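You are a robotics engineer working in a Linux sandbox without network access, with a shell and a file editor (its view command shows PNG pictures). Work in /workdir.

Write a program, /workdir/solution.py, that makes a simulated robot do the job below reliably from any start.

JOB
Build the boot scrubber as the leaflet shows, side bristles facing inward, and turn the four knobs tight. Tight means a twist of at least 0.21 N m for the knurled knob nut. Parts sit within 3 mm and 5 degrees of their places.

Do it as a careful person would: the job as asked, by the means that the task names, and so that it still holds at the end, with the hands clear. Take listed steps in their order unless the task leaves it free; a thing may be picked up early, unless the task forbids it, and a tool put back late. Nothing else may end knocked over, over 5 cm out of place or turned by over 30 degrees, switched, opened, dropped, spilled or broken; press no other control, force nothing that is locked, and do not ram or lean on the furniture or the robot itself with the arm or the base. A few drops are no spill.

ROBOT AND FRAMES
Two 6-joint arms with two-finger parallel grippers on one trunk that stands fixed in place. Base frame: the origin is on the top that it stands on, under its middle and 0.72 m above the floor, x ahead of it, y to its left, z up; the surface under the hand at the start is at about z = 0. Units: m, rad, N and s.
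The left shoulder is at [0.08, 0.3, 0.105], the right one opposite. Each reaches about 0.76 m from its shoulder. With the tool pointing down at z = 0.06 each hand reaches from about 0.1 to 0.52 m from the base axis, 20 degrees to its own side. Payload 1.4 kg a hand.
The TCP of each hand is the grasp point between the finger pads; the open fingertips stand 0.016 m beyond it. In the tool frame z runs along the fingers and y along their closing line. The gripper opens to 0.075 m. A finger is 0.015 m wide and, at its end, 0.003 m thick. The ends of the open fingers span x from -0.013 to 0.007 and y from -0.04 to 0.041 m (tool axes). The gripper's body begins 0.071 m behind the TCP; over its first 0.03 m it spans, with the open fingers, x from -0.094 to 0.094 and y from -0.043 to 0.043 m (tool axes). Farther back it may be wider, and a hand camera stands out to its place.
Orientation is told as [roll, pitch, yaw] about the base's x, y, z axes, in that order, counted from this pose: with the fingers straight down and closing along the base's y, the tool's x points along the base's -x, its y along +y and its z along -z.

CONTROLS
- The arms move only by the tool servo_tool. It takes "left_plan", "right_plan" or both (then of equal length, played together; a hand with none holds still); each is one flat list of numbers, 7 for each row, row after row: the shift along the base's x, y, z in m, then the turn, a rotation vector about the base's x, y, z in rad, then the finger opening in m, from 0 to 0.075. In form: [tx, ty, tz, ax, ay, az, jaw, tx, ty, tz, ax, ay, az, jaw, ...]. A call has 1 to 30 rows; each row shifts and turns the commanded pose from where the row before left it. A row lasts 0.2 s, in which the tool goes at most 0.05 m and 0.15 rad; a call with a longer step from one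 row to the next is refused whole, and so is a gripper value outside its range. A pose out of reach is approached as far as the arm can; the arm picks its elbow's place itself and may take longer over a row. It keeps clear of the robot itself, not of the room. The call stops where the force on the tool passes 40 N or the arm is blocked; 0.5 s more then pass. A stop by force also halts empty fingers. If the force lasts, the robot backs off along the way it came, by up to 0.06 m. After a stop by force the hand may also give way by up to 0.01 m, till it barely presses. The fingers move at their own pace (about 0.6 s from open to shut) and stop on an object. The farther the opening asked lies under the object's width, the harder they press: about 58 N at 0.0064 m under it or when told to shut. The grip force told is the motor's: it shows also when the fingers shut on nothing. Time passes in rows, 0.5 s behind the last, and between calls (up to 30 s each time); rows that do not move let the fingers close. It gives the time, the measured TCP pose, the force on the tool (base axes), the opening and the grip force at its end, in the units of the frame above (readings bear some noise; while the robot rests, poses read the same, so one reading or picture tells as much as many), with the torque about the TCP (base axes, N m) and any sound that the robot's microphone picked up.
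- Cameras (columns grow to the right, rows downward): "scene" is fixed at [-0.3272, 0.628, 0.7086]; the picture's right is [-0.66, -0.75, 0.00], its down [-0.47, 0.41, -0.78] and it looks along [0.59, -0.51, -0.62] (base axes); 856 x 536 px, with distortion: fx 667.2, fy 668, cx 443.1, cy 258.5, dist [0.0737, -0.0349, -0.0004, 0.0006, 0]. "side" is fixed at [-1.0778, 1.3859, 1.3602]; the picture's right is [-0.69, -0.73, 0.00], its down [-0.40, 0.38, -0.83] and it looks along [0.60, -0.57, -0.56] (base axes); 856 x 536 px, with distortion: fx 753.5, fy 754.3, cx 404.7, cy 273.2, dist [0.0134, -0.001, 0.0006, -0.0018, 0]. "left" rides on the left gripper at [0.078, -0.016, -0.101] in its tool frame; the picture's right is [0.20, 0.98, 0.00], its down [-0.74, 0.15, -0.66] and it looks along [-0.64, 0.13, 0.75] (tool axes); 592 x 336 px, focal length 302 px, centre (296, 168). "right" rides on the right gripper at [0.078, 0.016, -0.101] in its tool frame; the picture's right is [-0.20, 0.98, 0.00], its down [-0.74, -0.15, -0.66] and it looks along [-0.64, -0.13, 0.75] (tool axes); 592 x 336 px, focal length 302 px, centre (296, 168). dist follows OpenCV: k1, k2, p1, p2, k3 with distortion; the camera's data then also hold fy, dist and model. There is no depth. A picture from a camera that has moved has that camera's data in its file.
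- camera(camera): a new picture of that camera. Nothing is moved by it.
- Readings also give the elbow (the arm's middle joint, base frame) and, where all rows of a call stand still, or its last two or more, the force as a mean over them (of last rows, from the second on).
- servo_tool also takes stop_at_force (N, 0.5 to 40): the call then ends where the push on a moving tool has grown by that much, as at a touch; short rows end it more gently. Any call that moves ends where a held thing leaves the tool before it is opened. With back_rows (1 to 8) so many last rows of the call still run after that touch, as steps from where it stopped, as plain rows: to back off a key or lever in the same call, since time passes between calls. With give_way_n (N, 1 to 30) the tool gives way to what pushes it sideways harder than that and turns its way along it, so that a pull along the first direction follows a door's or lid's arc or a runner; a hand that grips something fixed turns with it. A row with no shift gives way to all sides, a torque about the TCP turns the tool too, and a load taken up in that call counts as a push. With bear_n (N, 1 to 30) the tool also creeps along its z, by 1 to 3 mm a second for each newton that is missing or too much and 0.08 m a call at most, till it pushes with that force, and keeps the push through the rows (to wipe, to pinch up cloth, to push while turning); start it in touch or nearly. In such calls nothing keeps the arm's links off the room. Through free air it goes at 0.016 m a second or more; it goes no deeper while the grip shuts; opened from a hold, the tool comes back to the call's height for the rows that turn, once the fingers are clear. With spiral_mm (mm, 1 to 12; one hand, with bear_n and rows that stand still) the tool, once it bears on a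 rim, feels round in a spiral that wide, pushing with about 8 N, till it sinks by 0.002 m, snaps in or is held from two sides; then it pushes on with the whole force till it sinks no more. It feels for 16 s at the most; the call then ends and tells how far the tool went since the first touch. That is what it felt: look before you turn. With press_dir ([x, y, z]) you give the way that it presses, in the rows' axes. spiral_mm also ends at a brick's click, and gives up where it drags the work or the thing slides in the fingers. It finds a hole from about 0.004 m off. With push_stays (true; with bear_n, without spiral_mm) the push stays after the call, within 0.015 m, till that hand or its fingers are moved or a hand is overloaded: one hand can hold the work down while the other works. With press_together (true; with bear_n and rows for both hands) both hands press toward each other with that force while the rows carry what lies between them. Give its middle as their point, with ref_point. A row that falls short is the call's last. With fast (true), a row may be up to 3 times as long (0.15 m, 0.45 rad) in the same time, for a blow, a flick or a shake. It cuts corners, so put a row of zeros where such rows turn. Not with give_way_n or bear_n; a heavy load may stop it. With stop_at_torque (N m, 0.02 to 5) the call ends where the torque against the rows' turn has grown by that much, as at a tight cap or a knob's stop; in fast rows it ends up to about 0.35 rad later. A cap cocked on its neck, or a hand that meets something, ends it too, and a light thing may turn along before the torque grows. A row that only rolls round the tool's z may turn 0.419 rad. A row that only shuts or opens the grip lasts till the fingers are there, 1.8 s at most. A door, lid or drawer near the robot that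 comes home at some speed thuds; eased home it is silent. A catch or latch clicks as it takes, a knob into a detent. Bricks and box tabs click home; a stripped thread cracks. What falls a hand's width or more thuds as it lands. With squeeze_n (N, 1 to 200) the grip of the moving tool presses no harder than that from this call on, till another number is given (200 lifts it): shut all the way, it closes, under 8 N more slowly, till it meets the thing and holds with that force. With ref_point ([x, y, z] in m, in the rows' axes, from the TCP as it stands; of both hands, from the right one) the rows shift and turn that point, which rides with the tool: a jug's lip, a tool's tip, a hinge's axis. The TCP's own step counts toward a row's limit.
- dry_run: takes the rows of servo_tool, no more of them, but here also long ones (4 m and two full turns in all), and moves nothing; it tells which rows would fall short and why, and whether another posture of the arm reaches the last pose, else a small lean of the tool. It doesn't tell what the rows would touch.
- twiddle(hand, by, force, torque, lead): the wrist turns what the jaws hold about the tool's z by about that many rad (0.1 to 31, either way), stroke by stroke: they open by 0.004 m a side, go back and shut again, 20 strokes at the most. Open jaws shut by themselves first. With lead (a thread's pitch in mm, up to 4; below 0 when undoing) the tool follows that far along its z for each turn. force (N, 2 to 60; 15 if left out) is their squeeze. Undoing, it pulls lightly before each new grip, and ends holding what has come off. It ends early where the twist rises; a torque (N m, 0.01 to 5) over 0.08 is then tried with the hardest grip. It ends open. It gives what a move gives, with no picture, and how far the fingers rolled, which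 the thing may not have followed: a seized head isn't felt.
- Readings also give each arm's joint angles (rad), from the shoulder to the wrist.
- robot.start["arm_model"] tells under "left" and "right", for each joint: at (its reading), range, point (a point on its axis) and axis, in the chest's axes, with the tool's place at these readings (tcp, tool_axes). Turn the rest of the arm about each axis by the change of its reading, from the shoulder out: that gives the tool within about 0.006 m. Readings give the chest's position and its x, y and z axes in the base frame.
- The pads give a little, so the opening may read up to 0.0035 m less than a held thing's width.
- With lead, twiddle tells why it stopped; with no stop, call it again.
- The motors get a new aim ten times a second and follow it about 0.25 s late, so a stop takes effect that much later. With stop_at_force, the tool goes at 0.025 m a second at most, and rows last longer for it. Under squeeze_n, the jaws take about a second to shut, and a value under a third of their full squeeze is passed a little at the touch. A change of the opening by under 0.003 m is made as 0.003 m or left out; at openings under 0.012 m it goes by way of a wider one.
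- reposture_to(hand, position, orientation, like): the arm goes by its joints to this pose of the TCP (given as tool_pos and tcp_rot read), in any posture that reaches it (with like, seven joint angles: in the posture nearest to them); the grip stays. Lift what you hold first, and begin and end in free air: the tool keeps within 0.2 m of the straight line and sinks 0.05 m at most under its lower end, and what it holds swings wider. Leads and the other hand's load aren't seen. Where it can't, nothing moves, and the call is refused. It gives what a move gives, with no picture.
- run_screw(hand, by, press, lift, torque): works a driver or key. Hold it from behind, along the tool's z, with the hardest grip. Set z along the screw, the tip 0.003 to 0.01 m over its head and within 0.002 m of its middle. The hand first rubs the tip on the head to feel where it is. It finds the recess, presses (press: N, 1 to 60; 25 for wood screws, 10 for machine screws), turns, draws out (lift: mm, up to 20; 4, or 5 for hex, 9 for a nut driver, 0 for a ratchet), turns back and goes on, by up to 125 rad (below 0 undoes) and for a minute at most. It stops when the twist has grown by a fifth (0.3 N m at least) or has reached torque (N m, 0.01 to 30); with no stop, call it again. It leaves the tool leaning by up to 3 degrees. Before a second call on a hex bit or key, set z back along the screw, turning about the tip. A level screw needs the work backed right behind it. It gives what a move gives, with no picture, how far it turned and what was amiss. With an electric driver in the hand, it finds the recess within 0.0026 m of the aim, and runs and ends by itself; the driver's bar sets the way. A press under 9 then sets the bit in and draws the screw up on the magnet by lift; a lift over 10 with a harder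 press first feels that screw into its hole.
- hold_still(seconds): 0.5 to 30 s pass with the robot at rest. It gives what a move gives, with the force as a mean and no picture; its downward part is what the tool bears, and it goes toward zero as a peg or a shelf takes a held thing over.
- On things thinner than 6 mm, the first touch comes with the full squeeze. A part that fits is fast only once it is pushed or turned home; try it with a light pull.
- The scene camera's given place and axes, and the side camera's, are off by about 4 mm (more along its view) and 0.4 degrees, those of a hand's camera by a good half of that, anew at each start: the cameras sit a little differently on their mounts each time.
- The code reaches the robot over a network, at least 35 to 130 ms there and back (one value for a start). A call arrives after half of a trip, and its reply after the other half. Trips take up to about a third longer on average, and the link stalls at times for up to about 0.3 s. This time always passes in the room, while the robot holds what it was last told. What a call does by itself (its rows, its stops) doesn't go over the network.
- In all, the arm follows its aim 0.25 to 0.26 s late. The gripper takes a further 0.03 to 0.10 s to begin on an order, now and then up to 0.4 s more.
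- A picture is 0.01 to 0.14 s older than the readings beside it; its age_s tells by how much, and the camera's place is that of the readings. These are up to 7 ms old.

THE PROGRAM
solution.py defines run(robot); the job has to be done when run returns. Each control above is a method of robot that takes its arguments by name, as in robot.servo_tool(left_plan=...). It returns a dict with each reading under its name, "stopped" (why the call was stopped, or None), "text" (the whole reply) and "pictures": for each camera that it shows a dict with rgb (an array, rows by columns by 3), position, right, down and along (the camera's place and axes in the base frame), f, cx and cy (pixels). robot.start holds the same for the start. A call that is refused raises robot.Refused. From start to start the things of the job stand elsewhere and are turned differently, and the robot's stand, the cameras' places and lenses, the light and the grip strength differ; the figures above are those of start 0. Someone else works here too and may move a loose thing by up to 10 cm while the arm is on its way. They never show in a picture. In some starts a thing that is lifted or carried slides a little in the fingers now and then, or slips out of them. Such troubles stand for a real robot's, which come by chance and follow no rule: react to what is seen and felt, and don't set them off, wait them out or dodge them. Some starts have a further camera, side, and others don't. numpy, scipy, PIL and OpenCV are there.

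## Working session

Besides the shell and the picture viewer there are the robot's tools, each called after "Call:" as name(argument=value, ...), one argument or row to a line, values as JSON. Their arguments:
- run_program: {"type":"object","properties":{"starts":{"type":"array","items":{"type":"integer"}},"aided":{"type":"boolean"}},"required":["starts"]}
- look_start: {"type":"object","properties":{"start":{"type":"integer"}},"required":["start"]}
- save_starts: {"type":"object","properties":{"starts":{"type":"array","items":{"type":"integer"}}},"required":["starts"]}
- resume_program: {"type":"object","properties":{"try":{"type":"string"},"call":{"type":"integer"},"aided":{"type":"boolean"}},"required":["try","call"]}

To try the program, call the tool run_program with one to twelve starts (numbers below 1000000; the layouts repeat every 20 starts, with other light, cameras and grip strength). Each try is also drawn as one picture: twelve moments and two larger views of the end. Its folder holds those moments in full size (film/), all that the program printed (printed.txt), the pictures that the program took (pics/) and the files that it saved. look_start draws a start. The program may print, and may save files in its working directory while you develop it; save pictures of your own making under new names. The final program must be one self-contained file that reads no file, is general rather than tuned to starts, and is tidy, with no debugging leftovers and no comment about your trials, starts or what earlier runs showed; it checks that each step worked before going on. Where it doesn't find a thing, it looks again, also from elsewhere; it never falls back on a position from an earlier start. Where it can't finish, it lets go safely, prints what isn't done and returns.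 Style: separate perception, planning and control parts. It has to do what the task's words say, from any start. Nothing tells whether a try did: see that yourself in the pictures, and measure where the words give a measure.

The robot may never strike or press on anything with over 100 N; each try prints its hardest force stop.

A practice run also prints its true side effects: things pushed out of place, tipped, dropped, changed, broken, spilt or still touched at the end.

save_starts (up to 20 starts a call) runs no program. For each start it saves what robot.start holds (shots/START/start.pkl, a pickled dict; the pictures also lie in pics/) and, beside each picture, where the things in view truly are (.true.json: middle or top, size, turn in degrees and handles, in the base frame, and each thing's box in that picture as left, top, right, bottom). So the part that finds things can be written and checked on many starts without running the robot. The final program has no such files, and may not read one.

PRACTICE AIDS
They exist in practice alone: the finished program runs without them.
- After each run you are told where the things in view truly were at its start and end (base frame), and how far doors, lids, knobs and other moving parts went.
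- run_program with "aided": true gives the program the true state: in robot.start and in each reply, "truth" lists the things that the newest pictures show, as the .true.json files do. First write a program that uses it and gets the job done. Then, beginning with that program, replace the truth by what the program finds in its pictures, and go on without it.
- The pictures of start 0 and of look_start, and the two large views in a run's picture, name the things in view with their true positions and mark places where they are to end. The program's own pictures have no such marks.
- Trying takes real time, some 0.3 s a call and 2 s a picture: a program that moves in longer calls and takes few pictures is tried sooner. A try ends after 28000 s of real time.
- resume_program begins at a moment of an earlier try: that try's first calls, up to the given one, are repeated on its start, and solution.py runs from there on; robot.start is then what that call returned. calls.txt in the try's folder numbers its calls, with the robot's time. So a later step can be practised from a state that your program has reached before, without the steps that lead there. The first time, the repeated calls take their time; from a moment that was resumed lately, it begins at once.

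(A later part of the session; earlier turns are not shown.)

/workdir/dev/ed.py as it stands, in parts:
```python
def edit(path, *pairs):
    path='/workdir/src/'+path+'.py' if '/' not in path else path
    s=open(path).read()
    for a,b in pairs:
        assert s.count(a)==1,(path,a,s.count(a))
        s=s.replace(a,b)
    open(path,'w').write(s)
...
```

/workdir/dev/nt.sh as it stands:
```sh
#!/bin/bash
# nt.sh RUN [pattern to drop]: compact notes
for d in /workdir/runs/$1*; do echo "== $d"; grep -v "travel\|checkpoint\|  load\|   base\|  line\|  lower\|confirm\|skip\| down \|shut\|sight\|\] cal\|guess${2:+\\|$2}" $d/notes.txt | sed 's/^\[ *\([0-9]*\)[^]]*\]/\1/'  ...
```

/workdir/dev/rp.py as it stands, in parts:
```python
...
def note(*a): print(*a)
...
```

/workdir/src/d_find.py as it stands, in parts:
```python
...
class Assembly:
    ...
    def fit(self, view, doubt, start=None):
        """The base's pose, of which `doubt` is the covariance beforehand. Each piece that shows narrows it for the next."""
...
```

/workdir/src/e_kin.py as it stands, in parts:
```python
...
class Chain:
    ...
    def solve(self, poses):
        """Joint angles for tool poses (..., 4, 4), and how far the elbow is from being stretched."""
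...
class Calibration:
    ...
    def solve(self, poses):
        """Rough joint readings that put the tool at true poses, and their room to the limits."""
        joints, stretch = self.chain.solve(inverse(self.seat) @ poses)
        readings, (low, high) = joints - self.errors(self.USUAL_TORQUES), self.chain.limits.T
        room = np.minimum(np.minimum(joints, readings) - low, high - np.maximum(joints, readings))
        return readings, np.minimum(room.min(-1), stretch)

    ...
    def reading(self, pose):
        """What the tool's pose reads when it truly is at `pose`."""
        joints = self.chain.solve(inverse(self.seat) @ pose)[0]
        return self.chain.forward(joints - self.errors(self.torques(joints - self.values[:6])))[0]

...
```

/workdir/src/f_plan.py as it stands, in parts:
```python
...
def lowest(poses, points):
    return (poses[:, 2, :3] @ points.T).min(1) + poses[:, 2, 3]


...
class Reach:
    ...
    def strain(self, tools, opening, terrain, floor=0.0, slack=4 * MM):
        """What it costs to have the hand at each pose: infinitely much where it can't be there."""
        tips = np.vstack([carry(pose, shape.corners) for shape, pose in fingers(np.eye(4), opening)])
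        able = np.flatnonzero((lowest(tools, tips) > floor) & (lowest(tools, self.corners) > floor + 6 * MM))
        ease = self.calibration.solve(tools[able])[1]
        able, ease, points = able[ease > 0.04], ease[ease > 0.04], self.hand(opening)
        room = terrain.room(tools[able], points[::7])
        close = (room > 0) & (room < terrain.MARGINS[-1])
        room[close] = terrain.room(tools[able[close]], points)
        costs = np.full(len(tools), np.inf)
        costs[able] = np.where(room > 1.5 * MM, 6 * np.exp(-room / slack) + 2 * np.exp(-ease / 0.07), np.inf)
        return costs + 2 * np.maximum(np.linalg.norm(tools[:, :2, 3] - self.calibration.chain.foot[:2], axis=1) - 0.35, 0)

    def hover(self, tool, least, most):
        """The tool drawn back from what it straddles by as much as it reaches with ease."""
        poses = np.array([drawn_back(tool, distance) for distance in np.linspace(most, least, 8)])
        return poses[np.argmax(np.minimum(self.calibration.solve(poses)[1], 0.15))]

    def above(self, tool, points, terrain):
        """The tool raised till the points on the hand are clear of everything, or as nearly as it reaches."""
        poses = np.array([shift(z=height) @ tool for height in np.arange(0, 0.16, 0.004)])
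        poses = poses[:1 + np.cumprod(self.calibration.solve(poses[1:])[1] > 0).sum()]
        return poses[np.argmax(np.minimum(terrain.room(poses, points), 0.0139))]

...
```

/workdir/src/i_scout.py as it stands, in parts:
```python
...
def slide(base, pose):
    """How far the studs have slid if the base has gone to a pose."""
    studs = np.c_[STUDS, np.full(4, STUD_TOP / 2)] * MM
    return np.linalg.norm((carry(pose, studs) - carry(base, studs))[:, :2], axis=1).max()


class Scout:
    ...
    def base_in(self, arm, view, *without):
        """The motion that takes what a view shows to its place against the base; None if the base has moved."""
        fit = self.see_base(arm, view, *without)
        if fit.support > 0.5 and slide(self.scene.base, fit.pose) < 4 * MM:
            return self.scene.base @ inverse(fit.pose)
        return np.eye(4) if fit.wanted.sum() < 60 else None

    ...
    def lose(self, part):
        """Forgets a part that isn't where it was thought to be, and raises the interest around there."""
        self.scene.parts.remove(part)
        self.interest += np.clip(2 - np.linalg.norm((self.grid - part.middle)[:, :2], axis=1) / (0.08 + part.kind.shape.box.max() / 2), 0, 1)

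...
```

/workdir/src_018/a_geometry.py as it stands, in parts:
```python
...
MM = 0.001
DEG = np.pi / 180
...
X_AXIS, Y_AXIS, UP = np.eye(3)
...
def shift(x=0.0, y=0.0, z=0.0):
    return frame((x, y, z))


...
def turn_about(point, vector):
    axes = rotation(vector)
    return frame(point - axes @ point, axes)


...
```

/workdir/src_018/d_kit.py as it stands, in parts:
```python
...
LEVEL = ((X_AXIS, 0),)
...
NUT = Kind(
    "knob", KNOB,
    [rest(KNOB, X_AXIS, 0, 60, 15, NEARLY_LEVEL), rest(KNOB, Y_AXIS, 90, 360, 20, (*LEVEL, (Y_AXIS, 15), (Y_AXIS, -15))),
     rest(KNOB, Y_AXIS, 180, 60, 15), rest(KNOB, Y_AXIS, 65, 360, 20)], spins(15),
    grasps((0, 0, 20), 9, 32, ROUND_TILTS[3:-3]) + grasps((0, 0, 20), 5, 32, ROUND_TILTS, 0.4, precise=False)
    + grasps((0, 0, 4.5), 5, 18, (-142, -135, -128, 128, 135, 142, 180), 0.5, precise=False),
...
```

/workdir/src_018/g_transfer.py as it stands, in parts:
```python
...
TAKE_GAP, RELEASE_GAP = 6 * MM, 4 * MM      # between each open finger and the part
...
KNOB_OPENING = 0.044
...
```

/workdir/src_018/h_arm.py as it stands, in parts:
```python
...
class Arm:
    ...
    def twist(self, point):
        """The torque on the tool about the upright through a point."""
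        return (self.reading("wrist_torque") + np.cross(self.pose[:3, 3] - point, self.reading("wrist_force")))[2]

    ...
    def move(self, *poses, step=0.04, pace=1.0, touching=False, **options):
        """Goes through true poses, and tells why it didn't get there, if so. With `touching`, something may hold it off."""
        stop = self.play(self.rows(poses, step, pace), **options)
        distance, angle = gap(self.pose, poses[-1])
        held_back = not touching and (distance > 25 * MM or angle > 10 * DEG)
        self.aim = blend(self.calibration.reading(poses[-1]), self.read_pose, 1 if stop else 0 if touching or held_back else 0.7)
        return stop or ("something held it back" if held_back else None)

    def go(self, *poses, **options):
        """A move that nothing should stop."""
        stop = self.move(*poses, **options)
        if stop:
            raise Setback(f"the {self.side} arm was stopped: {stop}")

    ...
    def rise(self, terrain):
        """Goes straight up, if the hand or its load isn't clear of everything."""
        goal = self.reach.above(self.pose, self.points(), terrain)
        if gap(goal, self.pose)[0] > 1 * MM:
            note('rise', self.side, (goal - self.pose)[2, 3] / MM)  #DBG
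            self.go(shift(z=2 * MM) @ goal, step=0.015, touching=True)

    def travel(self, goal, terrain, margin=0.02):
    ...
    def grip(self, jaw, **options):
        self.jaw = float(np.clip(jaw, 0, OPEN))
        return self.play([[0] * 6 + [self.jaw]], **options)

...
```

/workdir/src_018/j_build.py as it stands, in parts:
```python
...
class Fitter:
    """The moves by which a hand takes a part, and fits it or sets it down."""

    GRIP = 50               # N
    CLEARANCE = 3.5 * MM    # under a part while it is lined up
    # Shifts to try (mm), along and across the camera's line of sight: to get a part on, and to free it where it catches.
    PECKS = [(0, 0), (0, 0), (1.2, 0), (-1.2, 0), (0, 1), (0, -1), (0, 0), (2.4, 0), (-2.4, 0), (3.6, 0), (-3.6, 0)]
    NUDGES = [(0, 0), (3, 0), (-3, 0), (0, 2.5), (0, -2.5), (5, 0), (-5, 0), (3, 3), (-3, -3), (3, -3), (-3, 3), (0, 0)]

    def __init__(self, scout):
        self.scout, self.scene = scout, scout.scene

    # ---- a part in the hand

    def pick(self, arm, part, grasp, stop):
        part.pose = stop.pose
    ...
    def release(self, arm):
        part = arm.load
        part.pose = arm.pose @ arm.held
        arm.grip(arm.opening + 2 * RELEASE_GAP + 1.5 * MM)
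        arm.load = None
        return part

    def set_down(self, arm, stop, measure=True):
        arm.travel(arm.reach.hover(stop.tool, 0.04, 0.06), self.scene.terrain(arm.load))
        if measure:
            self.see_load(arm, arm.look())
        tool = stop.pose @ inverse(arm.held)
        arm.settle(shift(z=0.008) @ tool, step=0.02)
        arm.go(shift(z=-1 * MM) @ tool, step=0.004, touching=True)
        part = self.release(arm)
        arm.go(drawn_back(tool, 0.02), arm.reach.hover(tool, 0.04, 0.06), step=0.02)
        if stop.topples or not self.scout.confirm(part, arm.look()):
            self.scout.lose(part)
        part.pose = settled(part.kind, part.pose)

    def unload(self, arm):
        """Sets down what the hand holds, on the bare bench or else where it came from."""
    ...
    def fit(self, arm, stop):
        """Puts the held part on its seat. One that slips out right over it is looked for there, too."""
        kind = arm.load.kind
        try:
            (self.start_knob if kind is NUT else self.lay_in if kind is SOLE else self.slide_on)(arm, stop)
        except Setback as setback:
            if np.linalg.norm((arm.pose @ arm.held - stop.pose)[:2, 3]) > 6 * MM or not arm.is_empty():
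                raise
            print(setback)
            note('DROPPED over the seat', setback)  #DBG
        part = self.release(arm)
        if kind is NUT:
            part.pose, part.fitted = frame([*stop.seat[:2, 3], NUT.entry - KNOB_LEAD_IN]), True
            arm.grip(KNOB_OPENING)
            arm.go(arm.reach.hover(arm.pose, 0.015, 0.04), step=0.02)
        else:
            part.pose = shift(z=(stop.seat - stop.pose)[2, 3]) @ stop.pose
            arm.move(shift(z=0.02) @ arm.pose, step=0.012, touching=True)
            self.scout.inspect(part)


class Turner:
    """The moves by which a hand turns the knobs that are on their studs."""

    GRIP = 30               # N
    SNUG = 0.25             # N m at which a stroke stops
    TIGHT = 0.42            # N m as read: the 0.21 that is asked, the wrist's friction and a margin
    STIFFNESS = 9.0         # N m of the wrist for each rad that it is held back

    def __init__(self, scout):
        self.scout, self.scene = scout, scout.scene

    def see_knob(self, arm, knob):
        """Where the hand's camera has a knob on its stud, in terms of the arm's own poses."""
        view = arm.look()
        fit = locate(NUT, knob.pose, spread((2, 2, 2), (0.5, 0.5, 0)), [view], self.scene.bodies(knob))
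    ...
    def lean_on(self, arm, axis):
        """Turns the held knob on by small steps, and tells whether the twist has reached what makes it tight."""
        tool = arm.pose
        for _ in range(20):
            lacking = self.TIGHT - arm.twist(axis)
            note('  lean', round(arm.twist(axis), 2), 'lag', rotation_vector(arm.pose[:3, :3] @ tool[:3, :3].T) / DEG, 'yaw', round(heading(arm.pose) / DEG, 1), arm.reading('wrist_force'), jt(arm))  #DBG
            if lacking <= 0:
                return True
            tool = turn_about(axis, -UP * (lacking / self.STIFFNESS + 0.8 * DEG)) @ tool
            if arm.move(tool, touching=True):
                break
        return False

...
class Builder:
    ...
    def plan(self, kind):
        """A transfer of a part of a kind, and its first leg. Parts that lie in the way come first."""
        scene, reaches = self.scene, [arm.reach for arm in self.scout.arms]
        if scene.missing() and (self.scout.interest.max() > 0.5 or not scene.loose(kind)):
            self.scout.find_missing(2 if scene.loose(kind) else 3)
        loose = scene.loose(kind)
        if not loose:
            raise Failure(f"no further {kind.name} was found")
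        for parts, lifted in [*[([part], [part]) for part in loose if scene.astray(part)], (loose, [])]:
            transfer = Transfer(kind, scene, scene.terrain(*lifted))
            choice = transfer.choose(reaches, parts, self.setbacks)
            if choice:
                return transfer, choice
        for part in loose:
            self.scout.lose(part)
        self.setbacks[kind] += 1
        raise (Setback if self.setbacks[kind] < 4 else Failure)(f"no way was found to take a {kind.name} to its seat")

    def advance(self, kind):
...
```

```bash
cd /workdir/dev; cat ed.py; cat harness.py | head -120; cat build.sh
```

```text
def edit(path, *pairs):
    path='/workdir/src/'+path+'.py' if '/' not in path else path
    s=open(path).read()
    for a,b in pairs:
        assert s.count(a)==1,(path,a,s.count(a))
        s=s.replace(a,b)
    open(path,'w').write(s)
def between(path, first, last, new):
    """replace from the start of `first` up to (not including) `last`"""
    path='/workdir/src/'+path+'.py' if '/' not in path else path
    s=open(path).read(); assert s.count(first)==1,(first,s.count(first)); i=s.index(first); j=s.index(last,i+1) if last else len(s)
    open(path,'w').write(s[:i]+new+s[j:])

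# ---- development harness (not part of the final program) ----
import pickle, time, traceback, os, glob, json
np.set_printoptions(linewidth=200, suppress=True, precision=1)
SC = np.array([MM] * 3 + [DEG] * 3)
def note(*a):
    if str(a[0]).startswith('SETBACK'):
        REC.setbacks += 1
        if REC.setbacks > 12: note('WATCHDOG setbacks', *a); raise SystemExit
    with open('notes.txt', 'a') as f: print(f'[{REC.n:4d} {REC.clock:6.1f} {time.process_time():4.0f}]', *a, file=f)
def describe(p):
    return f"{p.kind.name} {p.middle / MM} yaw {heading(p.pose) / DEG:.0f} tilt {np.arccos(np.clip(p.pose[2, 2], -1, 1)) / DEG:.0f}"
def jt(a):
    tool, pts, axes = a.calibration.chain.forward(a.joints)
    F, M = a.reading('wrist_force'), a.reading('wrist_torque')
    return np.round(((M + np.cross(tool[:3, 3] - pts, F)) * axes).sum(1), 2).tolist()
def strip(r):
    r = dict(r)
    if 'pictures' in r: r['pictures'] = {c: {k: v for k, v in P.items() if k != 'rgb'} for c, P in r['pictures'].items()}
    return r
class Recorder:
    def __init__(s, robot, start=None, n=0):
        global REC
        REC = s; s.robot = robot; s.start = start or robot.start; s.Refused = robot.Refused; s.n = n; s.clock = 0; s.setbacks = 0
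        s.f = open('rec.pkl', 'wb'); pickle.dump(('start', {}, strip(s.start)), s.f)
        for i in range(n): pickle.dump(('skipped', {}, {}), s.f)
        s.f.flush()
    def __getattr__(s, name):
        def call(**kw):
            s.n += 1
            if s.n > 1500: note('WATCHDOG calls'); raise SystemExit
            try: r = getattr(s.robot, name)(**kw)
            except s.Refused as e:
                pickle.dump((name, kw, dict(refused=str(e))), s.f); s.f.flush(); note('REFUSED', e); raise
            s.clock = r.get('clock', s.clock)
            extra = [l for l in r['text'].split('\n') if l and not l.startswith(('left', 'right', 'clock', 'chest', 'head pan'))] if name != 'camera' else ''
            if extra: note('TEXT', extra)
            pickle.dump((name, kw, strip(r)), s.f); s.f.flush()
            return r
        return call
def state_of(b):
    sc = b.scene
    return dict(n=REC.n, readings=strip(b.scout.link.readings), base=sc.base, leaflet=sc.leaflet, vacant=sc.vacant, interest=b.scout.interest,
                parts=[(KINDS.index(p.kind), p.pose, p.fitted, 0, p.tight) for p in sc.parts],
                arms=[(a.calibration.values, a.calibration.covariance, a.calibration.sightings, a.aim, a.jaw, a in b.scout.parked) for a in b.scout.arms])
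def restore(b, S):
    sc = b.scene; sc.base, sc.leaflet, sc.vacant, b.scout.interest = S['base'], S['leaflet'], S['vacant'], S['interest']
    b.scout.link.readings = S['readings']
    for k, pose, fitted, staged, tight in S['parts']:
        sc.parts.append(Part(KINDS[k], pose, fitted, tight))
    for a, (v, c, s, aim, jaw, parked) in zip(b.scout.arms, S['arms']):
        a.calibration.values, a.calibration.covariance, a.calibration.sightings, a.aim, a.jaw = v, c, s, aim, jaw
        if parked: b.scout.parked.add(a)
def checkpoint(b):
    os.makedirs('ck', exist_ok=True); pickle.dump(state_of(b), open(f'ck/{REC.n}.pkl', 'wb')); note('checkpoint', REC.n)
    if os.path.exists('/workdir/dev/STOP'): raise SystemExit
_run, _Builder = run, Builder
def run(robot):
    global Builder
    try:
        if robot.start.get('clock', 0) > 0 or 'clock' not in robot.start:
            src, n = open('/workdir/dev/RESUME').read().split(); src = glob.glob(f'/workdir/runs/{src}*')[0]
            start = pickle.load(open(src + '/start.pkl', 'rb')); rec = Recorder(robot, start, int(n))
            b = _Builder(rec)
            restore(b, pickle.load(open(f'{src}/ck/{n}.pkl', 'rb'))); Builder = lambda robot: b
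        else:
            rec = Recorder(robot)
        pickle.dump(rec.start, open('start.pkl', 'wb'))
        _run(rec); note('END')
    except BaseException:
        note('CRASH', traceback.format_exc())
#!/bin/bash
# build.sh : development build with harness ; build.sh final : release build
cd /workdir
if [ "$1" = final ]; then cat src/[a-z]_*.py | grep -v '#DBG$' | sed 's/#REL //' > solution.py; else cat src/[a-z]_*.py dev/harness.py "${@/#/dev/}" > solution.py; fi
python -m py_compile solution.py && wc -l solution.py
```

```bash
cd /workdir; for s in 20 23 36; do W=190 bash dev/nt.sh 018_start$s | grep -E "lean|TIGHTENED|tight" | head -24; echo; done
```

```text
1009 lean -0.07 lag [0. 0. 0.] yaw -130.3 [-1.2 -1.5 0.3] [-0.01, -0.22, 0.29, 0.43, 0.19, 0.06]
1010 lean 0.33 lag [-0.1 0. 2.8] yaw -131.4 [-0.5 -3. 1.2] [-0.06, -0.55, 0.24, 0.63, -0.02, -0.39]
1011 lean 0.4 lag [ 0. -0.2 3.5] yaw -132.1 [2.4 1.1 1.5] [-0.05, -0.31, -0.76, -0.46, -0.15, -0.43]
1012 lean 0.43 lag [ 0. -0. 3.6] yaw -132.9 [ 0.3 -1.3 0.8] [0.12, -0.33, -0.04, 0.19, -0.12, -0.46]
1012 turn 1 stopped in row 10 (right hand): the torque grew by the amoun 125 twist -0.07 off [ 2.6 1. -0.2] [ 0.3 -1.3 0.8] tight
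1014 TIGHTENED 365 True
1041 lean -0.07 lag [0. 0. 0.] yaw -177.5 [-3.8 2.4 -0.3] [-0.23, -0.03, 1.02, 1.13, 0.02, -0.15]
1042 lean 0.18 lag [-0.1 -0. 1.5] yaw -179.9 [-1.2 -1.4 0.3] [0.48, 0.13, 0.3, 0.4, -0.04, 0.16]
1043 lean 0.33 lag [-0.2 -0. 1.9] yaw 178.3 [ 3.9 -3.9 1.8] [0.48, -0.23, -1.31, -1.07, -0.05, 0.4]
1044 lean 0.3 lag [-0.1 -0. 2.2] yaw 177.1 [-4.5 0.7 -3.4] [0.1, 1.13, 1.88, 1.22, 0.14, 0.21]
1045 lean 0.28 lag [-0.1 0. 2.2] yaw 175.6 [ 0. -0.9 -1. ] [0.03, 0.59, 0.41, 0.14, 0.15, 0.24]
1046 lean 0.31 lag [-0.2 0. 2. ] yaw 173.7 [ 0.3 -2.2 0.5] [0.42, 0.03, -0.2, -0.12, 0.04, 0.32]
1047 lean 0.29 lag [-0.2 0. 2. ] yaw 172.2 [ 1.1 -0.8 0.2] [-0.17, 0.15, -0.15, -0.15, 0.31, 0.23]
1048 lean 0.32 lag [-0.2 -0. 2.3] yaw 170.8 [ 1.3 -2.2 1.8] [0.26, -0.36, -0.69, -0.32, 0.08, 0.32]
1049 lean 0.29 lag [-0.3 0.1 2.1] yaw 169.3 [ 2.7 -1.8 2.1] [-0.05, -0.41, -0.99, -0.59, 0.22, 0.26]
1050 lean 0.3 lag [-0.3 0.1 2.1] yaw 167.7 [ 0.9 -0.8 0. ] [-0.15, 0.26, -0.02, -0.07, 0.29, 0.24]
1051 lean 0.35 lag [-0.3 0.1 2.4] yaw 166.4 [ 4. -2.6 2.9] [-0.01, -0.7, -1.56, -1.03, 0.21, 0.34]
1052 lean 0.28 lag [-0.3 -0.1 2.1] yaw 164.8 [-2.4 0.7 -1.1] [-0.18, 0.4, 0.9, 0.73, 0.21, 0.22]
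1053 lean 0.39 lag [-0.2 0.1 2.5] yaw 163.5 [ 4.8 -2.6 4.9] [-0.17, -1.38, -2.24, -1.24, 0.07, 0.4]
1054 lean 0.3 lag [-0.2 0.2 2.2] yaw 162.3 [-0.3 -0.4 -2.4] [-0.12, 0.97, 0.76, 0.17, 0.21, 0.26]
1055 lean 0.37 lag [-0.2 0. 2.3] yaw 160.8 [ 1.5 -0.3 2.6] [-0.48, -0.75, -0.87, -0.28, 0.08, 0.36]
1056 lean 0.35 lag [-0.2 -0. 2.1] yaw 159.5 [ 3.6 -2.7 2.4] [0.09, -0.56, -1.4, -0.98, 0.17, 0.32]
1057 lean 0.34 lag [-0.3 0.1 2.3] yaw 158.4 [ 1.8 -2.5 0.5] [0.27, 0.1, -0.5, -0.48, 0.09, 0.33]
1058 lean 0.26 lag [-0.2 0. 2.3] yaw 157.1 [-6.1 3.2 -0.8] [-0.51, -0.14, 1.46, 1.54, 0.1, 0.26]

868 lean -0.02 lag [0. 0. 0.] yaw -73.7 [-0.4 0.6 0.3] [0.19, 0.05, -0.01, 0.06, -0.07, 0.04]
869 lean 0.26 lag [-0.1 -0.1 1.5] yaw -75.8 [1.2 0.6 0. ] [0.06, 0.07, -0.23, -0.26, 0.05, -0.3]
870 lean 0.27 lag [-0.1 0. 1.9] yaw -77.2 [ 0.3 0.3 -0.4] [0.25, 0.08, -0.04, -0.15, 0.01, -0.29]
871 lean 0.27 lag [-0.1 -0. 2. ] yaw -78.8 [0.4 0. 0.8] [0.17, -0.17, -0.2, -0.0, -0.07, -0.26]
872 lean 0.28 lag [-0.1 -0.1 2.1] yaw -80.5 [0.3 1.4 1.4] [0.46, -0.42, -0.72, -0.4, -0.09, -0.31]
873 lean 0.3 lag [-0. 0.1 2.1] yaw -82.1 [1.1 1.7 1.7] [0.32, -0.43, -0.9, -0.52, 0.07, -0.37]
874 lean 0.42 lag [-0.2 -0.1 2.2] yaw -83.5 [-0.6 -3. 0.3] [0.03, -0.12, 0.63, 0.78, 0.03, -0.34]
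875 lean 0.24 lag [ 0. -0.1 2.2] yaw -84.4 [3.1 2.4 2.8] [-0.14, -0.28, -1.16, -0.54, -0.02, -0.3]
876 lean 0.32 lag [0.1 0. 2.2] yaw -86.3 [1.8 0. 1.8] [-0.15, -0.34, -0.54, -0.12, 0.19, -0.37]
877 lean 0.31 lag [-0. -0.1 2.3] yaw -87.6 [ 0.4 0.4 -0.5] [0.28, 0.25, 0.08, -0.06, -0.14, -0.29]
878 lean 0.38 lag [ 0.1 -0. 2.4] yaw -89.0 [5.1 3.6 3.4] [-0.31, -0.33, -1.74, -1.03, 0.12, -0.5]
879 lean 0.33 lag [ 0. -0. 2.5] yaw -90.0 [0.6 0.5 1.3] [0.26, -0.13, -0.28, 0.03, -0.14, -0.3]
880 lean 0.35 lag [ 0.2 -0. 2.6] yaw -91.3 [3.3 4.5 2.7] [0.3, -0.16, -1.53, -0.98, -0.18, -0.39]
881 lean 0.37 lag [ 0.1 -0.2 2.7] yaw -92.4 [0.9 0.2 0.1] [0.17, 0.23, 0.06, 0.07, -0.12, -0.35]
882 lean 0.46 lag [-0. -0.3 2.8] yaw -93.4 [-0.8 -2.7 -0.4] [0.18, 0.06, 0.75, 0.72, -0.07, -0.39]
882 turn 2 stopped in row 16 (right hand): the torque grew by the amoun 64 twist -0.02 off [2.2 1.8 0.1] [-0.8 -2.7 -0.4] tight
884 TIGHTENED 438 True
905 lean -0.08 lag [0. 0. 0.] yaw -128.5 [-1.4 1.5 -0.2] [-0.25, 0.14, 0.59, 0.61, 0.24, -0.23]
906 lean 0.33 lag [-0.1 -0.2 1.4] yaw -131.0 [ 2.3 -1.8 1.8] [-0.02, -0.06, -0.6, -0.24, 0.08, 0.22]
907 lean 0.39 lag [-0.1 -0.5 1.5] yaw -132.1 [ 2.8 -4.5 3.1] [0.8, -0.52, -1.36, -0.73, -0.27, 0.4]
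908 lean 0.33 lag [ 0. -0.4 2.2] yaw -132.5 [-1.1 -0.6 0.4] [0.04, -0.25, -0.04, 0.08, -0.11, 0.32]
909 lean 0.33 lag [-0.1 -0.3 1.8] yaw -134.3 [-3.9 1.2 -0.5] [-0.2, 0.08, 1.04, 1.05, -0.04, 0.12]
910 lean 0.4 lag [-0.3 -0.4 2. ] yaw -135.4 [ 2.8 -2.3 1.5] [0.02, 0.03, -0.72, -0.45, -0.02, 0.34]
911 lean 0.32 lag [-0.3 -0.3 2.5] yaw -135.9 [-0.4 -0.7 0.5] [-0.02, -0.36, -0.31, -0.18, -0.09, 0.37]

994 lean -0.07 lag [0. 0. 0.] yaw -92.1 [-2.4 -1.2 0.6] [0.07, -0.4, 0.28, 0.56, -0.19, 0.18]
995 lean 0.2 lag [ 0.3 -0.2 0.9] yaw -95.0 [3.7 0.8 2.3] [-0.44, -0.67, -1.17, -0.76, -0.02, -0.17]
996 lean 0.39 lag [ 0.3 -0.2 1.6] yaw -96.4 [7.7 0.6 3.5] [-1.36, -1.36, -2.49, -1.93, 0.11, -0.6]
997 lean 0.22 lag [ 0.6 -0.3 1.4] yaw -97.6 [-0.9 -2.1 -1.1] [-0.38, 0.4, 0.64, 0.43, 0.04, -0.12]
998 lean 0.21 lag [ 0.5 -0.2 2. ] yaw -99.2 [1.7 0.3 1.5] [-0.11, -0.69, -0.87, -0.55, -0.08, -0.26]
999 lean 0.22 lag [ 0.4 -0.3 1.9] yaw -101.4 [ 1.4 -0.8 1.3] [-0.45, -0.55, -0.59, -0.29, 0.09, -0.25]
1000 lean 0.24 lag [ 0.2 -0.2 1.6] yaw -103.7 [ 2.1 -0.2 1.3] [-0.39, -0.66, -0.91, -0.64, 0.03, -0.33]
1001 lean 0.38 lag [ 0.4 -0.3 1.7] yaw -105.6 [-2. -2.4 -0.5] [-0.06, 0.05, 0.66, 0.62, -0.16, -0.21]
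1002 lean 0.26 lag [ 0.3 -0.2 2. ] yaw -106.4 [ 1.9 -0.9 1. ] [-0.59, -0.5, -0.68, -0.47, 0.15, -0.34]
1003 lean 0.33 lag [ 0.2 -0.2 2.1] yaw -108.2 [ 2.9 -0.7 0.4] [-0.7, -0.13, -0.61, -0.58, 0.15, -0.38]
1004 lean 0.27 lag [ 0.4 -0.4 1.9] yaw -109.6 [1.9 0. 1.6] [-0.23, -0.57, -0.79, -0.43, 0.01, -0.26]
1005 lean 0.46 lag [ 0.1 -0.3 2.1] yaw -111.2 [ 0.3 -2.1 -0.2] [-0.45, 0.17, 0.3, 0.27, -0.08, -0.28]
1005 turn 3 stopped in row 3 (right hand): the torque grew by the amount 21 twist -0.07 off [ 0.8 1.2 -2.2] [ 0.3 -2.1 -0.2] tight
1007 TIGHTENED 381 True
1033 lean 0.03 lag [0. 0. 0.] yaw -86.4 [-0.3 0.5 0.4] [0.22, -0.16, -0.18, -0.09, -0.1, -0.02]
1034 lean 0.28 lag [-0. -0. 2.] yaw -87.7 [2.8 0.8 1.3] [-0.26, -0.16, -0.7, -0.44, -0.03, -0.32]
1035 lean 0.27 lag [ 0. -0.1 2.2] yaw -89.2 [1.9 0.5 1.2] [-0.1, -0.14, -0.48, -0.23, -0.09, -0.28]
1036 lean 0.28 lag [-0.1 -0. 2.3] yaw -90.8 [2.4 0.6 1.7] [-0.21, -0.31, -0.72, -0.35, -0.04, -0.3]
1037 lean 0.27 lag [-0.1 -0. 2.4] yaw -92.5 [2.1 0.2 1.2] [-0.22, -0.11, -0.43, -0.17, -0.05, -0.28]
1038 lean 0.29 lag [ 0. -0.2 2.3] yaw -94.2 [3.4 1. 1.4] [-0.36, -0.05, -0.73, -0.46, -0.06, -0.32]
1039 lean 0.32 lag [ 0. -0.3 2.7] yaw -95.5 [-0.3 -1.3 -0.1] [0.1, 0.11, 0.4, 0.41, -0.22, -0.24]
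1040 lean 0.32 lag [ 0.2 -0.2 2.4] yaw -97.2 [5.2 3.6 2.6] [-0.21, -0.35, -1.75, -1.28, 0.13, -0.44]
1041 lean 0.3 lag [ 0. -0.2 2.6] yaw -98.5 [ 1.3 -0.8 -0.5] [-0.21, 0.33, 0.23, 0.09, -0.03, -0.29]
1042 lean 0.31 lag [ 0.1 -0.3 2.5] yaw -100.1 [ 1.1 -0.7 -0.1] [-0.13, 0.19, 0.13, 0.1, -0.15, -0.28]
```

```bash
cd /workdir/dev; cat > e40.py <<'EOF'
from ed import *
edit('j_build',
('''    GRIP = 30               # N
    SNUG = 0.25             # N m at which a stroke stops
    TIGHT = 0.42            # N m as read: the 0.21 that is asked, the wrist's friction and a margin
''','''    GRIP = 50               # N
    SNUG = 0.33             # N m at which a stroke stops
    TIGHT = 0.4             # N m as read: the 0.21 that is asked, the wrist's friction and a margin
    NOISE = 0.15            # N m by which a single reading may be off
'''),
('''        tool = arm.pose
        for _ in range(20):
            lacking = self.TIGHT - arm.twist(axis)
''','''        tool, lacking = arm.pose, self.TIGHT
        for _ in range(20):
            before, lacking = lacking, self.TIGHT - arm.twist(axis)
'''),
('''            if lacking <= 0:
                return True
            tool = turn_about(axis, -UP * (lacking / self.STIFFNESS + 0.8 * DEG)) @ tool
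''','''            if max(before, lacking) <= 0 or lacking < -self.NOISE:
                return True
            tool = turn_about(axis, -UP * (lacking / self.STIFFNESS + 1.5 * DEG if lacking > 0 else 0.5 * DEG)) @ tool
'''),
('''        for part in loose:
            self.scout.lose(part)
        self.setbacks[kind] += 1
''','''        for part in loose:
            self.scout.lose(part)
        self.scout.interest += 0.5
        self.setbacks[kind] += 1
'''),
('''        arm.go(shift(z=-1 * MM) @ tool, step=0.004, touching=True)
        part = self.release(arm)
''','''        arm.go(shift(z=-1 * MM) @ tool, step=0.004, touching=True)
        early = (arm.pose - tool)[2, 3]
        if early > 1.5 * MM:
            tool = shift(z=early) @ tool
            arm.go(tool, touching=True)
        note('set down', round(early / MM, 1), arm.reading('wrist_force'))  #DBG
        part = self.release(arm)
'''),
('''        arm.grip(arm.opening + 2 * RELEASE_GAP + 1.5 * MM)
''','''        arm.grip(KNOB_OPENING if part.kind is NUT else arm.opening + 2 * RELEASE_GAP + 1.5 * MM)
'''),
('''            arm.grip(KNOB_OPENING)
            arm.go(arm.reach.hover(arm.pose, 0.015, 0.04), step=0.02)
''','''            arm.go(arm.reach.hover(arm.pose, 0.015, 0.04), step=0.02)
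'''),
)
edit('i_scout',
('''        if fit.support > 0.5 and slide(self.scene.base, fit.pose) < 4 * MM:
''','''        if fit.support > 0.5 and slide(self.scene.base, fit.pose) < (9 if fit.support > 0.72 else 4) * MM:
'''),
)
edit('h_arm',
('''            self.go(shift(z=2 * MM) @ goal, step=0.015, touching=True)
''','''            self.move(shift(z=2 * MM) @ goal, step=0.015, touching=True)
'''))
edit('f_plan',
('''self.calibration.solve(poses[1:])[1] > 0).sum()]''','''self.calibration.solve(poses[1:])[1] > 0.02).sum()]'''),
('''        able = np.flatnonzero((lowest(tools, tips) > floor) & (lowest(tools, self.corners) > floor + 6 * MM))
''','''        spare = lowest(tools, self.corners) - floor - 6 * MM
        able = np.flatnonzero((lowest(tools, tips) > floor) & (spare > 0))
'''),
('''        costs[able] = np.where(room > 1.5 * MM, 6 * np.exp(-room / slack) + 2 * np.exp(-ease / 0.07), np.inf)
''','''        costs[able] = np.where(room > 1.5 * MM, 6 * np.exp(-room / slack) + 2 * np.exp(-ease / 0.07), np.inf)
        costs[able] += 3 * np.exp(-spare[able] / (6 * MM))
'''),
)
edit('d_kit',
('''(*LEVEL, (Y_AXIS, 15), (Y_AXIS, -15))),''','''(*LEVEL, (Y_AXIS, 8))),'''))
EOF
python e40.py; cat rp.py; cat t37.py; sed -n 1,200p ../src/e_kin.py | sed -n 1,95p
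```

```text
"""offline replay: builder(run, ck) and view(b, C, call)"""
import rec
from core import *
import glob,os
SC = np.array([MM] * 3 + [DEG] * 3)
import core
def note(*a): print(*a)
core.note=note; core.SC=SC
src=open('/workdir/dev/harness.py').read()
exec(src[src.index('def describe'):src.index('def jt')],core.__dict__); exec(src[src.index('def restore'):src.index('def checkpoint')],core.__dict__)
describe=core.describe
np.set_printoptions(precision=3)
class Fake: pass
def cks(run): return sorted(int(os.path.basename(f)[:-4]) for f in glob.glob(rec.rundir(run)+'/ck/*.pkl'))
def builder(run,call):
    d=rec.rundir(run); rb=Fake(); rb.start=pickle.load(open(d+'/start.pkl','rb')); b=Builder(rb)
    b.arms=b.scout.arms; b.link=b.scout.link
    k=[c for c in cks(run) if c<=call]
    if k: core.restore(b,pickle.load(open(f'{d}/ck/{k[-1]}.pkl','rb')))
    b.C=rec.calls(run); return b
def view(b,call):
    n,kw,r=b.C[call]; side=kw['camera']; arm=[a for a in b.arms if a.side==side][0]
    i=call
    while 'left_tool_pos' not in b.C[i][2]: i-=1
    b.link.readings=b.C[i][2]
    return arm,arm.view(rec.pic(r['pictures'][side]))
def out(ims,cols=2,S=1): sheet(ims,cols,'/workdir/v/a.png',S)
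from rp import *
import re
np.set_printoptions(precision=2)
def searches(run):
    L=open(rec.rundir(run)+'/notes.txt').read().split('\n')
    return sorted({int(l[1:5]) for l in L if '] find ' in l or '] skip ' in l})
def replay(run,n,kinds,centre=None,R=0.12,floors=(0,BOARD_TOP),drop=None):
    b=builder(run,n-1); i=n; V={'left':[],'right':[]}; k=max(c for c in cks(run) if c<n) if any(c<n for c in cks(run)) else 0
    while b.C[i][0]=='camera' and i>k and sum(map(len,V.values()))<16:
        V[b.C[i][1]['camera']].append(view(b,i)[1]); i-=1
        while b.C[i][0]!='camera' and i>k and b.C[i][1].get('step') is None and n-i<60: i-=1
    if drop: b.scene.parts=[p for p in b.scene.parts if p.fitted or p.kind not in kinds]
    for side in V:
        if not V[side]: continue
        ch=Chart(V[side],np.array(centre)+[[-R,-R],[R,R]])
        for kind in kinds:
            for m,P in spot(kind,ch,b.scene.bodies(),2,floors):
                print(' ',run,n,side,len(V[side]),kind.name,round(m,2),(carry(P,kind.shape.middle)/MM).round(),round(np.degrees(np.arccos(P[2,2]))))
if __name__=='__main__':
    replay('018_start21',814,[NUT],(0.46,-0.45),drop=1)
    for n in (863,946,997,1084): replay('018_start21',n,[NUT],(0.12,0),drop=1)
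    replay('018_start21',1118,[NUT],(0.47,0.02),drop=1)
    replay('018_start24',632,[YELLOW_SIDE],(0.35,0.0),R=0.2,floors=(0,BOARD_TOP,0.026),drop=1)
    for n in (333,392): replay('018_start20',n,[SPACER],(0.5,0.35),drop=1)
# =============================================================================
# Kinematics, and their calibration against the scrubber's base
# =============================================================================

JOINTS = [0, 1, 3, 4, 5, 6]


class Chain:
    """An arm as its readings tell it: a turntable, three pitch joints, a side swing and a roll."""

    def __init__(self, model, chest):
        self.rest = np.array(model["at"])[JOINTS]
        self.limits = np.array(model["range"])[JOINTS]
        self.points = np.array(model["point"])[JOINTS] + chest
        self.axes = unit(np.array(model["axis"])[JOINTS])
        self.tool = frame(model["tcp"] + chest, Rotation.from_matrix(np.transpose(model["tool_axes"])).as_matrix())
        self.foot = self.points[0]
        self.flat = np.r_[0, self.rest[1:4], np.pi / 2, 0]
        self.flat_tool, points, self.flat_axes = self.forward(self.flat)
        wrist = points[5] + self.flat_axes[5] * ((points[4] - points[5]) @ self.flat_axes[5])
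        self.wrist = carry(inverse(self.flat_tool), wrist)
        self.links = np.diff([p[0] + 1j * p[2] for p in (self.foot, *points[1:4], wrist)])

    def forward(self, joints):
        """The tool's pose, and a point on each joint's axis with that axis."""
        motion, points, axes = np.eye(4), [], []
        for point, axis, angle in zip(self.points, self.axes, joints - self.rest):
            points.append(carry(motion, point))
            axes.append(motion[:3, :3] @ axis)
            motion = motion @ turn_about(point, axis * angle)
        return motion @ self.tool, np.array(points), np.array(axes)

    def solve(self, poses):
        """Joint angles for tool poses (..., 4, 4), and how far the elbow is from being stretched."""
        side, along = poses[..., :3, 1], poses[..., :3, 2]
        wrist = poses[..., :3, 3] + poses[..., :3, :3] @ self.wrist - self.foot
        bearing = np.arctan2(wrist[..., 1], wrist[..., 0])
        outward = np.stack([np.cos(bearing), np.sin(bearing), 0 * bearing], -1)
        across = np.cross(UP, outward)
        pointing = (along * outward).sum(-1) + 1j * along[..., 2]
        pitch = -np.angle(pointing / (self.flat_tool[0, 2] + 1j * self.flat_tool[2, 2]))
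        base, upper, fore, last = self.links
        reach = np.hypot(wrist[..., 0], wrist[..., 1]) + 1j * wrist[..., 2] - base - last * np.exp(-1j * pitch)
        cosine = (abs(reach) ** 2 + abs(upper) ** 2 - abs(fore) ** 2) / (2 * abs(reach) * abs(upper))
        elbow = abs(upper) * np.exp(1j * (np.angle(reach) + np.arccos(np.clip(cosine, -1, 1))))
        first, second = -np.angle(elbow / upper), -np.angle((reach - elbow) / fore)
        swing = np.arcsin(np.clip((along * across).sum(-1), -1, 1))
        roll = np.arctan2((np.cross(across, side) * along).sum(-1), (across * side).sum(-1))
        signs = np.sign([self.flat_axes[0, 2], 1, 1, 1, self.flat_axes[4, 0], -self.flat_axes[5, 2]])
        joints = self.flat + signs * np.stack([bearing, first, second - first, pitch - second, swing, roll], -1)
        return joints, (0.98 - np.abs(cosine)) * 5


class Calibration:
    """Tells true poses from read ones, and learns to from views of the scrubber's base.

    The unknowns are the joints' zero errors (6), the sag of the pitch joints (3),
    the seat of the arm's foot (6) and the seat of the camera (6).
    """

    MEAN = np.r_[np.zeros(6), np.array([0.06, 0.11, 0.1]) * DEG, np.zeros(12)]
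    DEVIATION = np.sqrt(np.r_[np.square(np.array([1.5, 0.8, 1, 2.5, 2.5, 2.5, 0.04, 0.06, 0.15]) * DEG),
                              np.diag(spread((20, 20, 6), (0.5, 0.9, 0.1))), np.diag(spread((1.5, 1.5, 2.5), 0.25))])
    WEIGHTS = ((2, 10.0), (3, 8.0), (4, 5.0))      # N, at these joints
    HAND_WEIGHT = 9.0
    USUAL_TORQUES = np.array([6, 5, 0.5])
    PLAY = np.array([0.11, 0.04, 0.04, 0.05, 0.07, 0.08]) * DEG     # of the joints
    JITTER = spread(0.15, 0.03)                                     # of the camera's readings

    def __init__(self, chain):
        self.chain = chain
        self.forget()

    def forget(self):
        self.values, self.covariance = self.MEAN.copy(), np.diag(self.DEVIATION ** 2)
        self.sightings = []     # (joints, camera as read, base in the camera's frame, its covariance)

    @property
    def seat(self):
        return frame(self.chain.foot) @ from_twist(self.values[9:15]) @ frame(-self.chain.foot)

    @property
    def yaw(self):
        """By how much the whole arm is turned against its readings."""
        return self.values[14] + self.values[0] * self.chain.axes[0, 2]

    def torques(self, joints):
        """The torques of gravity on the pitch joints."""
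        tool, points, axes = self.chain.forward(joints)
        weights = [(points[j], j, weight) for j, weight in self.WEIGHTS]
        weights.append((tool[:3, 3] - 0.11 * tool[:3, 2], 5, self.HAND_WEIGHT))
        moments = [sum(weight * (place - points[j]) for place, at, weight in weights if at > j) for j in (1, 2, 3)]
        return (np.cross(moments, -UP) * axes[1:4]).sum(1)

    def errors(self, torques):
```

```bash
cd /workdir; cat src/b_shapes.py; sed -n 95,170p src/e_kin.py
```

```text
# =============================================================================
# Colours and shapes of the kit, the hand and the room (mm)
# =============================================================================

def tint(hue, leeway, saturation):
    """A function that tells for each pixel of an HSV image how well it has this colour."""
    def likeness(image):
        miss = np.abs((image[..., 0] - hue + 180) % 360 - 180)
        return np.clip(2 - miss / leeway, 0, 1) * np.clip(3 * image[..., 1] / saturation - 2, 0, 1)
    return likeness


def grey(image):
    return np.clip(2 - image[..., 1] / 0.17, 0, 1)


def black(image):
    brightness = image[..., 2]
    return grey(image) * np.clip(3.2 - 3.2 * brightness / np.median(brightness[brightness > 1]), 0, 1)


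GREEN, RED, BLUE, YELLOW = tint(135, 30, 0.35), tint(0, 13, 0.35), tint(219, 20, 0.35), tint(55, 10, 0.42)

STUDS = [(x, y) for x in (85, -85) for y in (-100, 100)]
STUD_TOP = 128.4
PLATE_TOP = 12
RIB_TOP = 18
PITCH = 1.25 * MM
KNOB_LEAD_IN = 3.2 * MM     # how far a knob is down its stud once it has taken the thread

BASE = Shape(
    block(-129.6, 129.6, -124.4, 124.4, 0, 10.8, spacing=5),
    *[Solid(rectangle(-101, 101, y - 4.7, y + 4.7, PLATE_TOP), rectangle(-101, 101, y - 2.1, y + 2.1, RIB_TOP), "relief", 5)
      for y in (-75, -25, 25, 75)],
    *[Solid(rectangle(*sorted((s * 105.3, s * 112.4)), -81, 81, PLATE_TOP),
            rectangle(*sorted((s * 107.9, s * 112.9)), -81, 81, 19.5), "relief", 5) for s in (-1, 1)],
    *[drum(3.8, PLATE_TOP, STUD_TOP, x, y, corners=16) for x, y in STUDS], colour=GREEN)
SOLE_BRUSH = Shape(block(-104.8, 104.8, -19.7, 19.7, 0, 14.8), block(-70, 70, -16, 16, 14.8, 40, look="blurred"),
                   colour=RED, vivid=True)
SCRAPER_BAR = Shape(block(-114, 114, -11.9, 11.9, 0, 3.4), block(-71.6, 71.6, -1.5, 1.5, 3.4, 28),
                    drum(5, 0, 3.4, -100, look="opening"), drum(5, 0, 3.4, 100, look="opening"), colour=grey)
SLEEVE = Shape(drum(10.1, 0, 24.1, corners=24), drum(4.5, 0, 24.1, look="bore"), colour=grey)
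BLUE_BRUSH, YELLOW_BRUSH = (
    Shape(block(-103, 103, -12, 12, 0, 32), block(-65, 65, 12, 40, 4, 28, look="blurred"),
          drum(4.9, 0, 32, -85, look="bore"), drum(4.9, 0, 32, 85, look="bore"), colour=colour, vivid=True)
    for colour in (BLUE, YELLOW))
KNOB = Shape(Solid(*[circle(15.8, z, corners=48, lobes=6, wave=1.4) for z in (13.7, 25.5)], "dark", filled=False),
             drum(15.5, 13.7, 25.5, look="blurred"), drum(9, 0, 13.7, look="dark"), drum(4.2, 0, 13, look="bore"), colour=black)

OPEN = 0.075
FINGERTIP = 0.016
TOOL_DOWN = np.diag([-1.0, 1.0, -1.0])
FINGERS = [Shape(Solid(rectangle(-72, 7, *sorted((0, s * 25)), -70), rectangle(-7, 7, *sorted((0, s * 3)), 16)),
                 Solid(rectangle(-94, 7, *sorted((0, s * 25)), -72), rectangle(-70, 6, *sorted((0, s * 22)), -52)))
           for s in (-1, 1)]
PALM = Shape(block(-94, 9, -42, 42, -98, -69), drum(30, -200, -98, x=-44), block(-14, 80, -22, 22, -130, -112))
CAMERA = Shape(block(-17, 17, -17, 17, -32, 1))
WRIST = Shape(drum(88, -200, -131, x=-44, spacing=10))

LEAFLET = Shape(Solid(rectangle(156, 330, -195, 210, 0), rectangle(245, 330, -195, 210, 310), spacing=10))
MAST = Shape(drum(52, 0, 45, spacing=10), drum(45, 45, 105, spacing=10),
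             Solid(circle(28, 100), circle(28, 600, x=-180), spacing=10))
ARM_FOOT = Shape(drum(45, 0, 350, spacing=10), block(-38, 38, -102, 102, 0, 4, spacing=10))
BENCH = np.array([[-0.14, -0.545], [0.68, 0.655]])
WALLS = Shape(block(675, 750, -750, 750, 0, 900, spacing=200), block(-300, 750, -750, -545, 0, 900, spacing=200))
BOARD_TOP = 9 * MM


def fingers(tool, opening):
    return [(shape, tool @ shift(y=s * opening / 2)) for s, shape in zip((-1, 1), FINGERS)]


def overlaps(shape, pose, bodies):
    """Whether a good part of a shape lies inside any of the (shape, pose) pairs."""
    points = carry(pose, shape.skin[::5])
    return any((other.distance(carry(inverse(place), points)) < 2 * MM).mean() > 0.15 for other, place in bodies)


    def errors(self, torques):
        return self.values[:6] + np.r_[0, self.values[6:9] * torques, 0, 0]

    def correction(self, joints):
        """The motion that takes the read pose of anything on the hand to its true pose."""
        true = self.chain.forward(joints + self.errors(self.torques(joints)))[0]
        return self.seat @ true @ inverse(self.chain.forward(joints)[0])

    def solve(self, poses):
        """Rough joint readings that put the tool at true poses, and their room to the limits."""
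        joints, stretch = self.chain.solve(inverse(self.seat) @ poses)
        readings, (low, high) = joints - self.errors(self.USUAL_TORQUES), self.chain.limits.T
        room = np.minimum(np.minimum(joints, readings) - low, high - np.maximum(joints, readings))
        return readings, np.minimum(room.min(-1), stretch)

    def tool(self, joints):
        """The tool's rough true pose at these readings: the inverse of `solve`."""
        return self.seat @ self.chain.forward(joints + self.errors(self.USUAL_TORQUES))[0]

    def reading(self, pose):
        """What the tool's pose reads when it truly is at `pose`."""
        joints = self.chain.solve(inverse(self.seat) @ pose)[0]
        return self.chain.forward(joints - self.errors(self.torques(joints - self.values[:6])))[0]

    def camera(self, joints, read):
        return self.correction(joints) @ read @ from_twist(self.values[15:])

    def sensitivity(self, joints, camera, target):
        """How a thing at `target` seems to move, in its own frame, with the unknowns and by chance."""
        torques = self.torques(joints)
        _, points, axes = self.chain.forward(joints + self.errors(torques))
        screws = adjoint(self.seat) @ np.c_[np.cross(points, axes), axes].T
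        slopes = adjoint(inverse(target)) @ np.c_[screws, screws[:, 1:4] * torques,
                                                  adjoint(frame(self.chain.foot)), adjoint(camera)]
        play, lever = slopes[:, :6] * self.PLAY, slopes[:, 15:]
        return slopes, play @ play.T + lever @ self.JITTER @ lever.T

    def doubt(self, joints, camera, target):
        """Covariance of where a thing at `target` seems to be from this camera, in the thing's frame."""
        slopes, chance = self.sensitivity(joints, camera, target)
        return slopes @ self.covariance @ slopes.T + chance

    def record(self, joints, camera, fit):
        """Keeps a fit of the base to a view that was thought to be taken from `camera`."""
        read = inverse(self.correction(joints)) @ camera @ inverse(from_twist(self.values[15:]))
        self.sightings.append((joints, read, inverse(camera) @ fit.pose, np.linalg.inv(fit.information + np.eye(6))))

    def lesson(self, joints, camera, base):
        """How much a view of the base from this camera would tell about the unknowns."""
        slopes, chance = self.sensitivity(joints, camera, base)
        noise = chance + spread(0.3, 0.08)
        return np.linalg.slogdet(slopes @ self.covariance @ slopes.T + noise)[1] - np.linalg.slogdet(noise)[1]

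    def learn(self, base):
        """Fits the unknowns to the sightings of the base, which stands at `base`."""
        for _ in range(3):
            information = np.diag(self.DEVIATION ** -2.0)
            pull = information @ (self.MEAN - self.values)
            for joints, read, seen, covariance in self.sightings:
                camera = self.camera(joints, read)
                miss = to_twist(inverse(base) @ camera @ seen)
                slopes, chance = self.sensitivity(joints, camera, base)
                weight = np.linalg.inv(covariance + chance)
                if len(self.sightings) >= 6:
                    weight /= max(1.0, miss @ weight @ miss / 15)
                information += slopes.T @ weight @ slopes
                pull -= slopes.T @ weight @ miss
            self.covariance = np.linalg.inv(information)
            self.values = self.values + self.covariance @ pull
```

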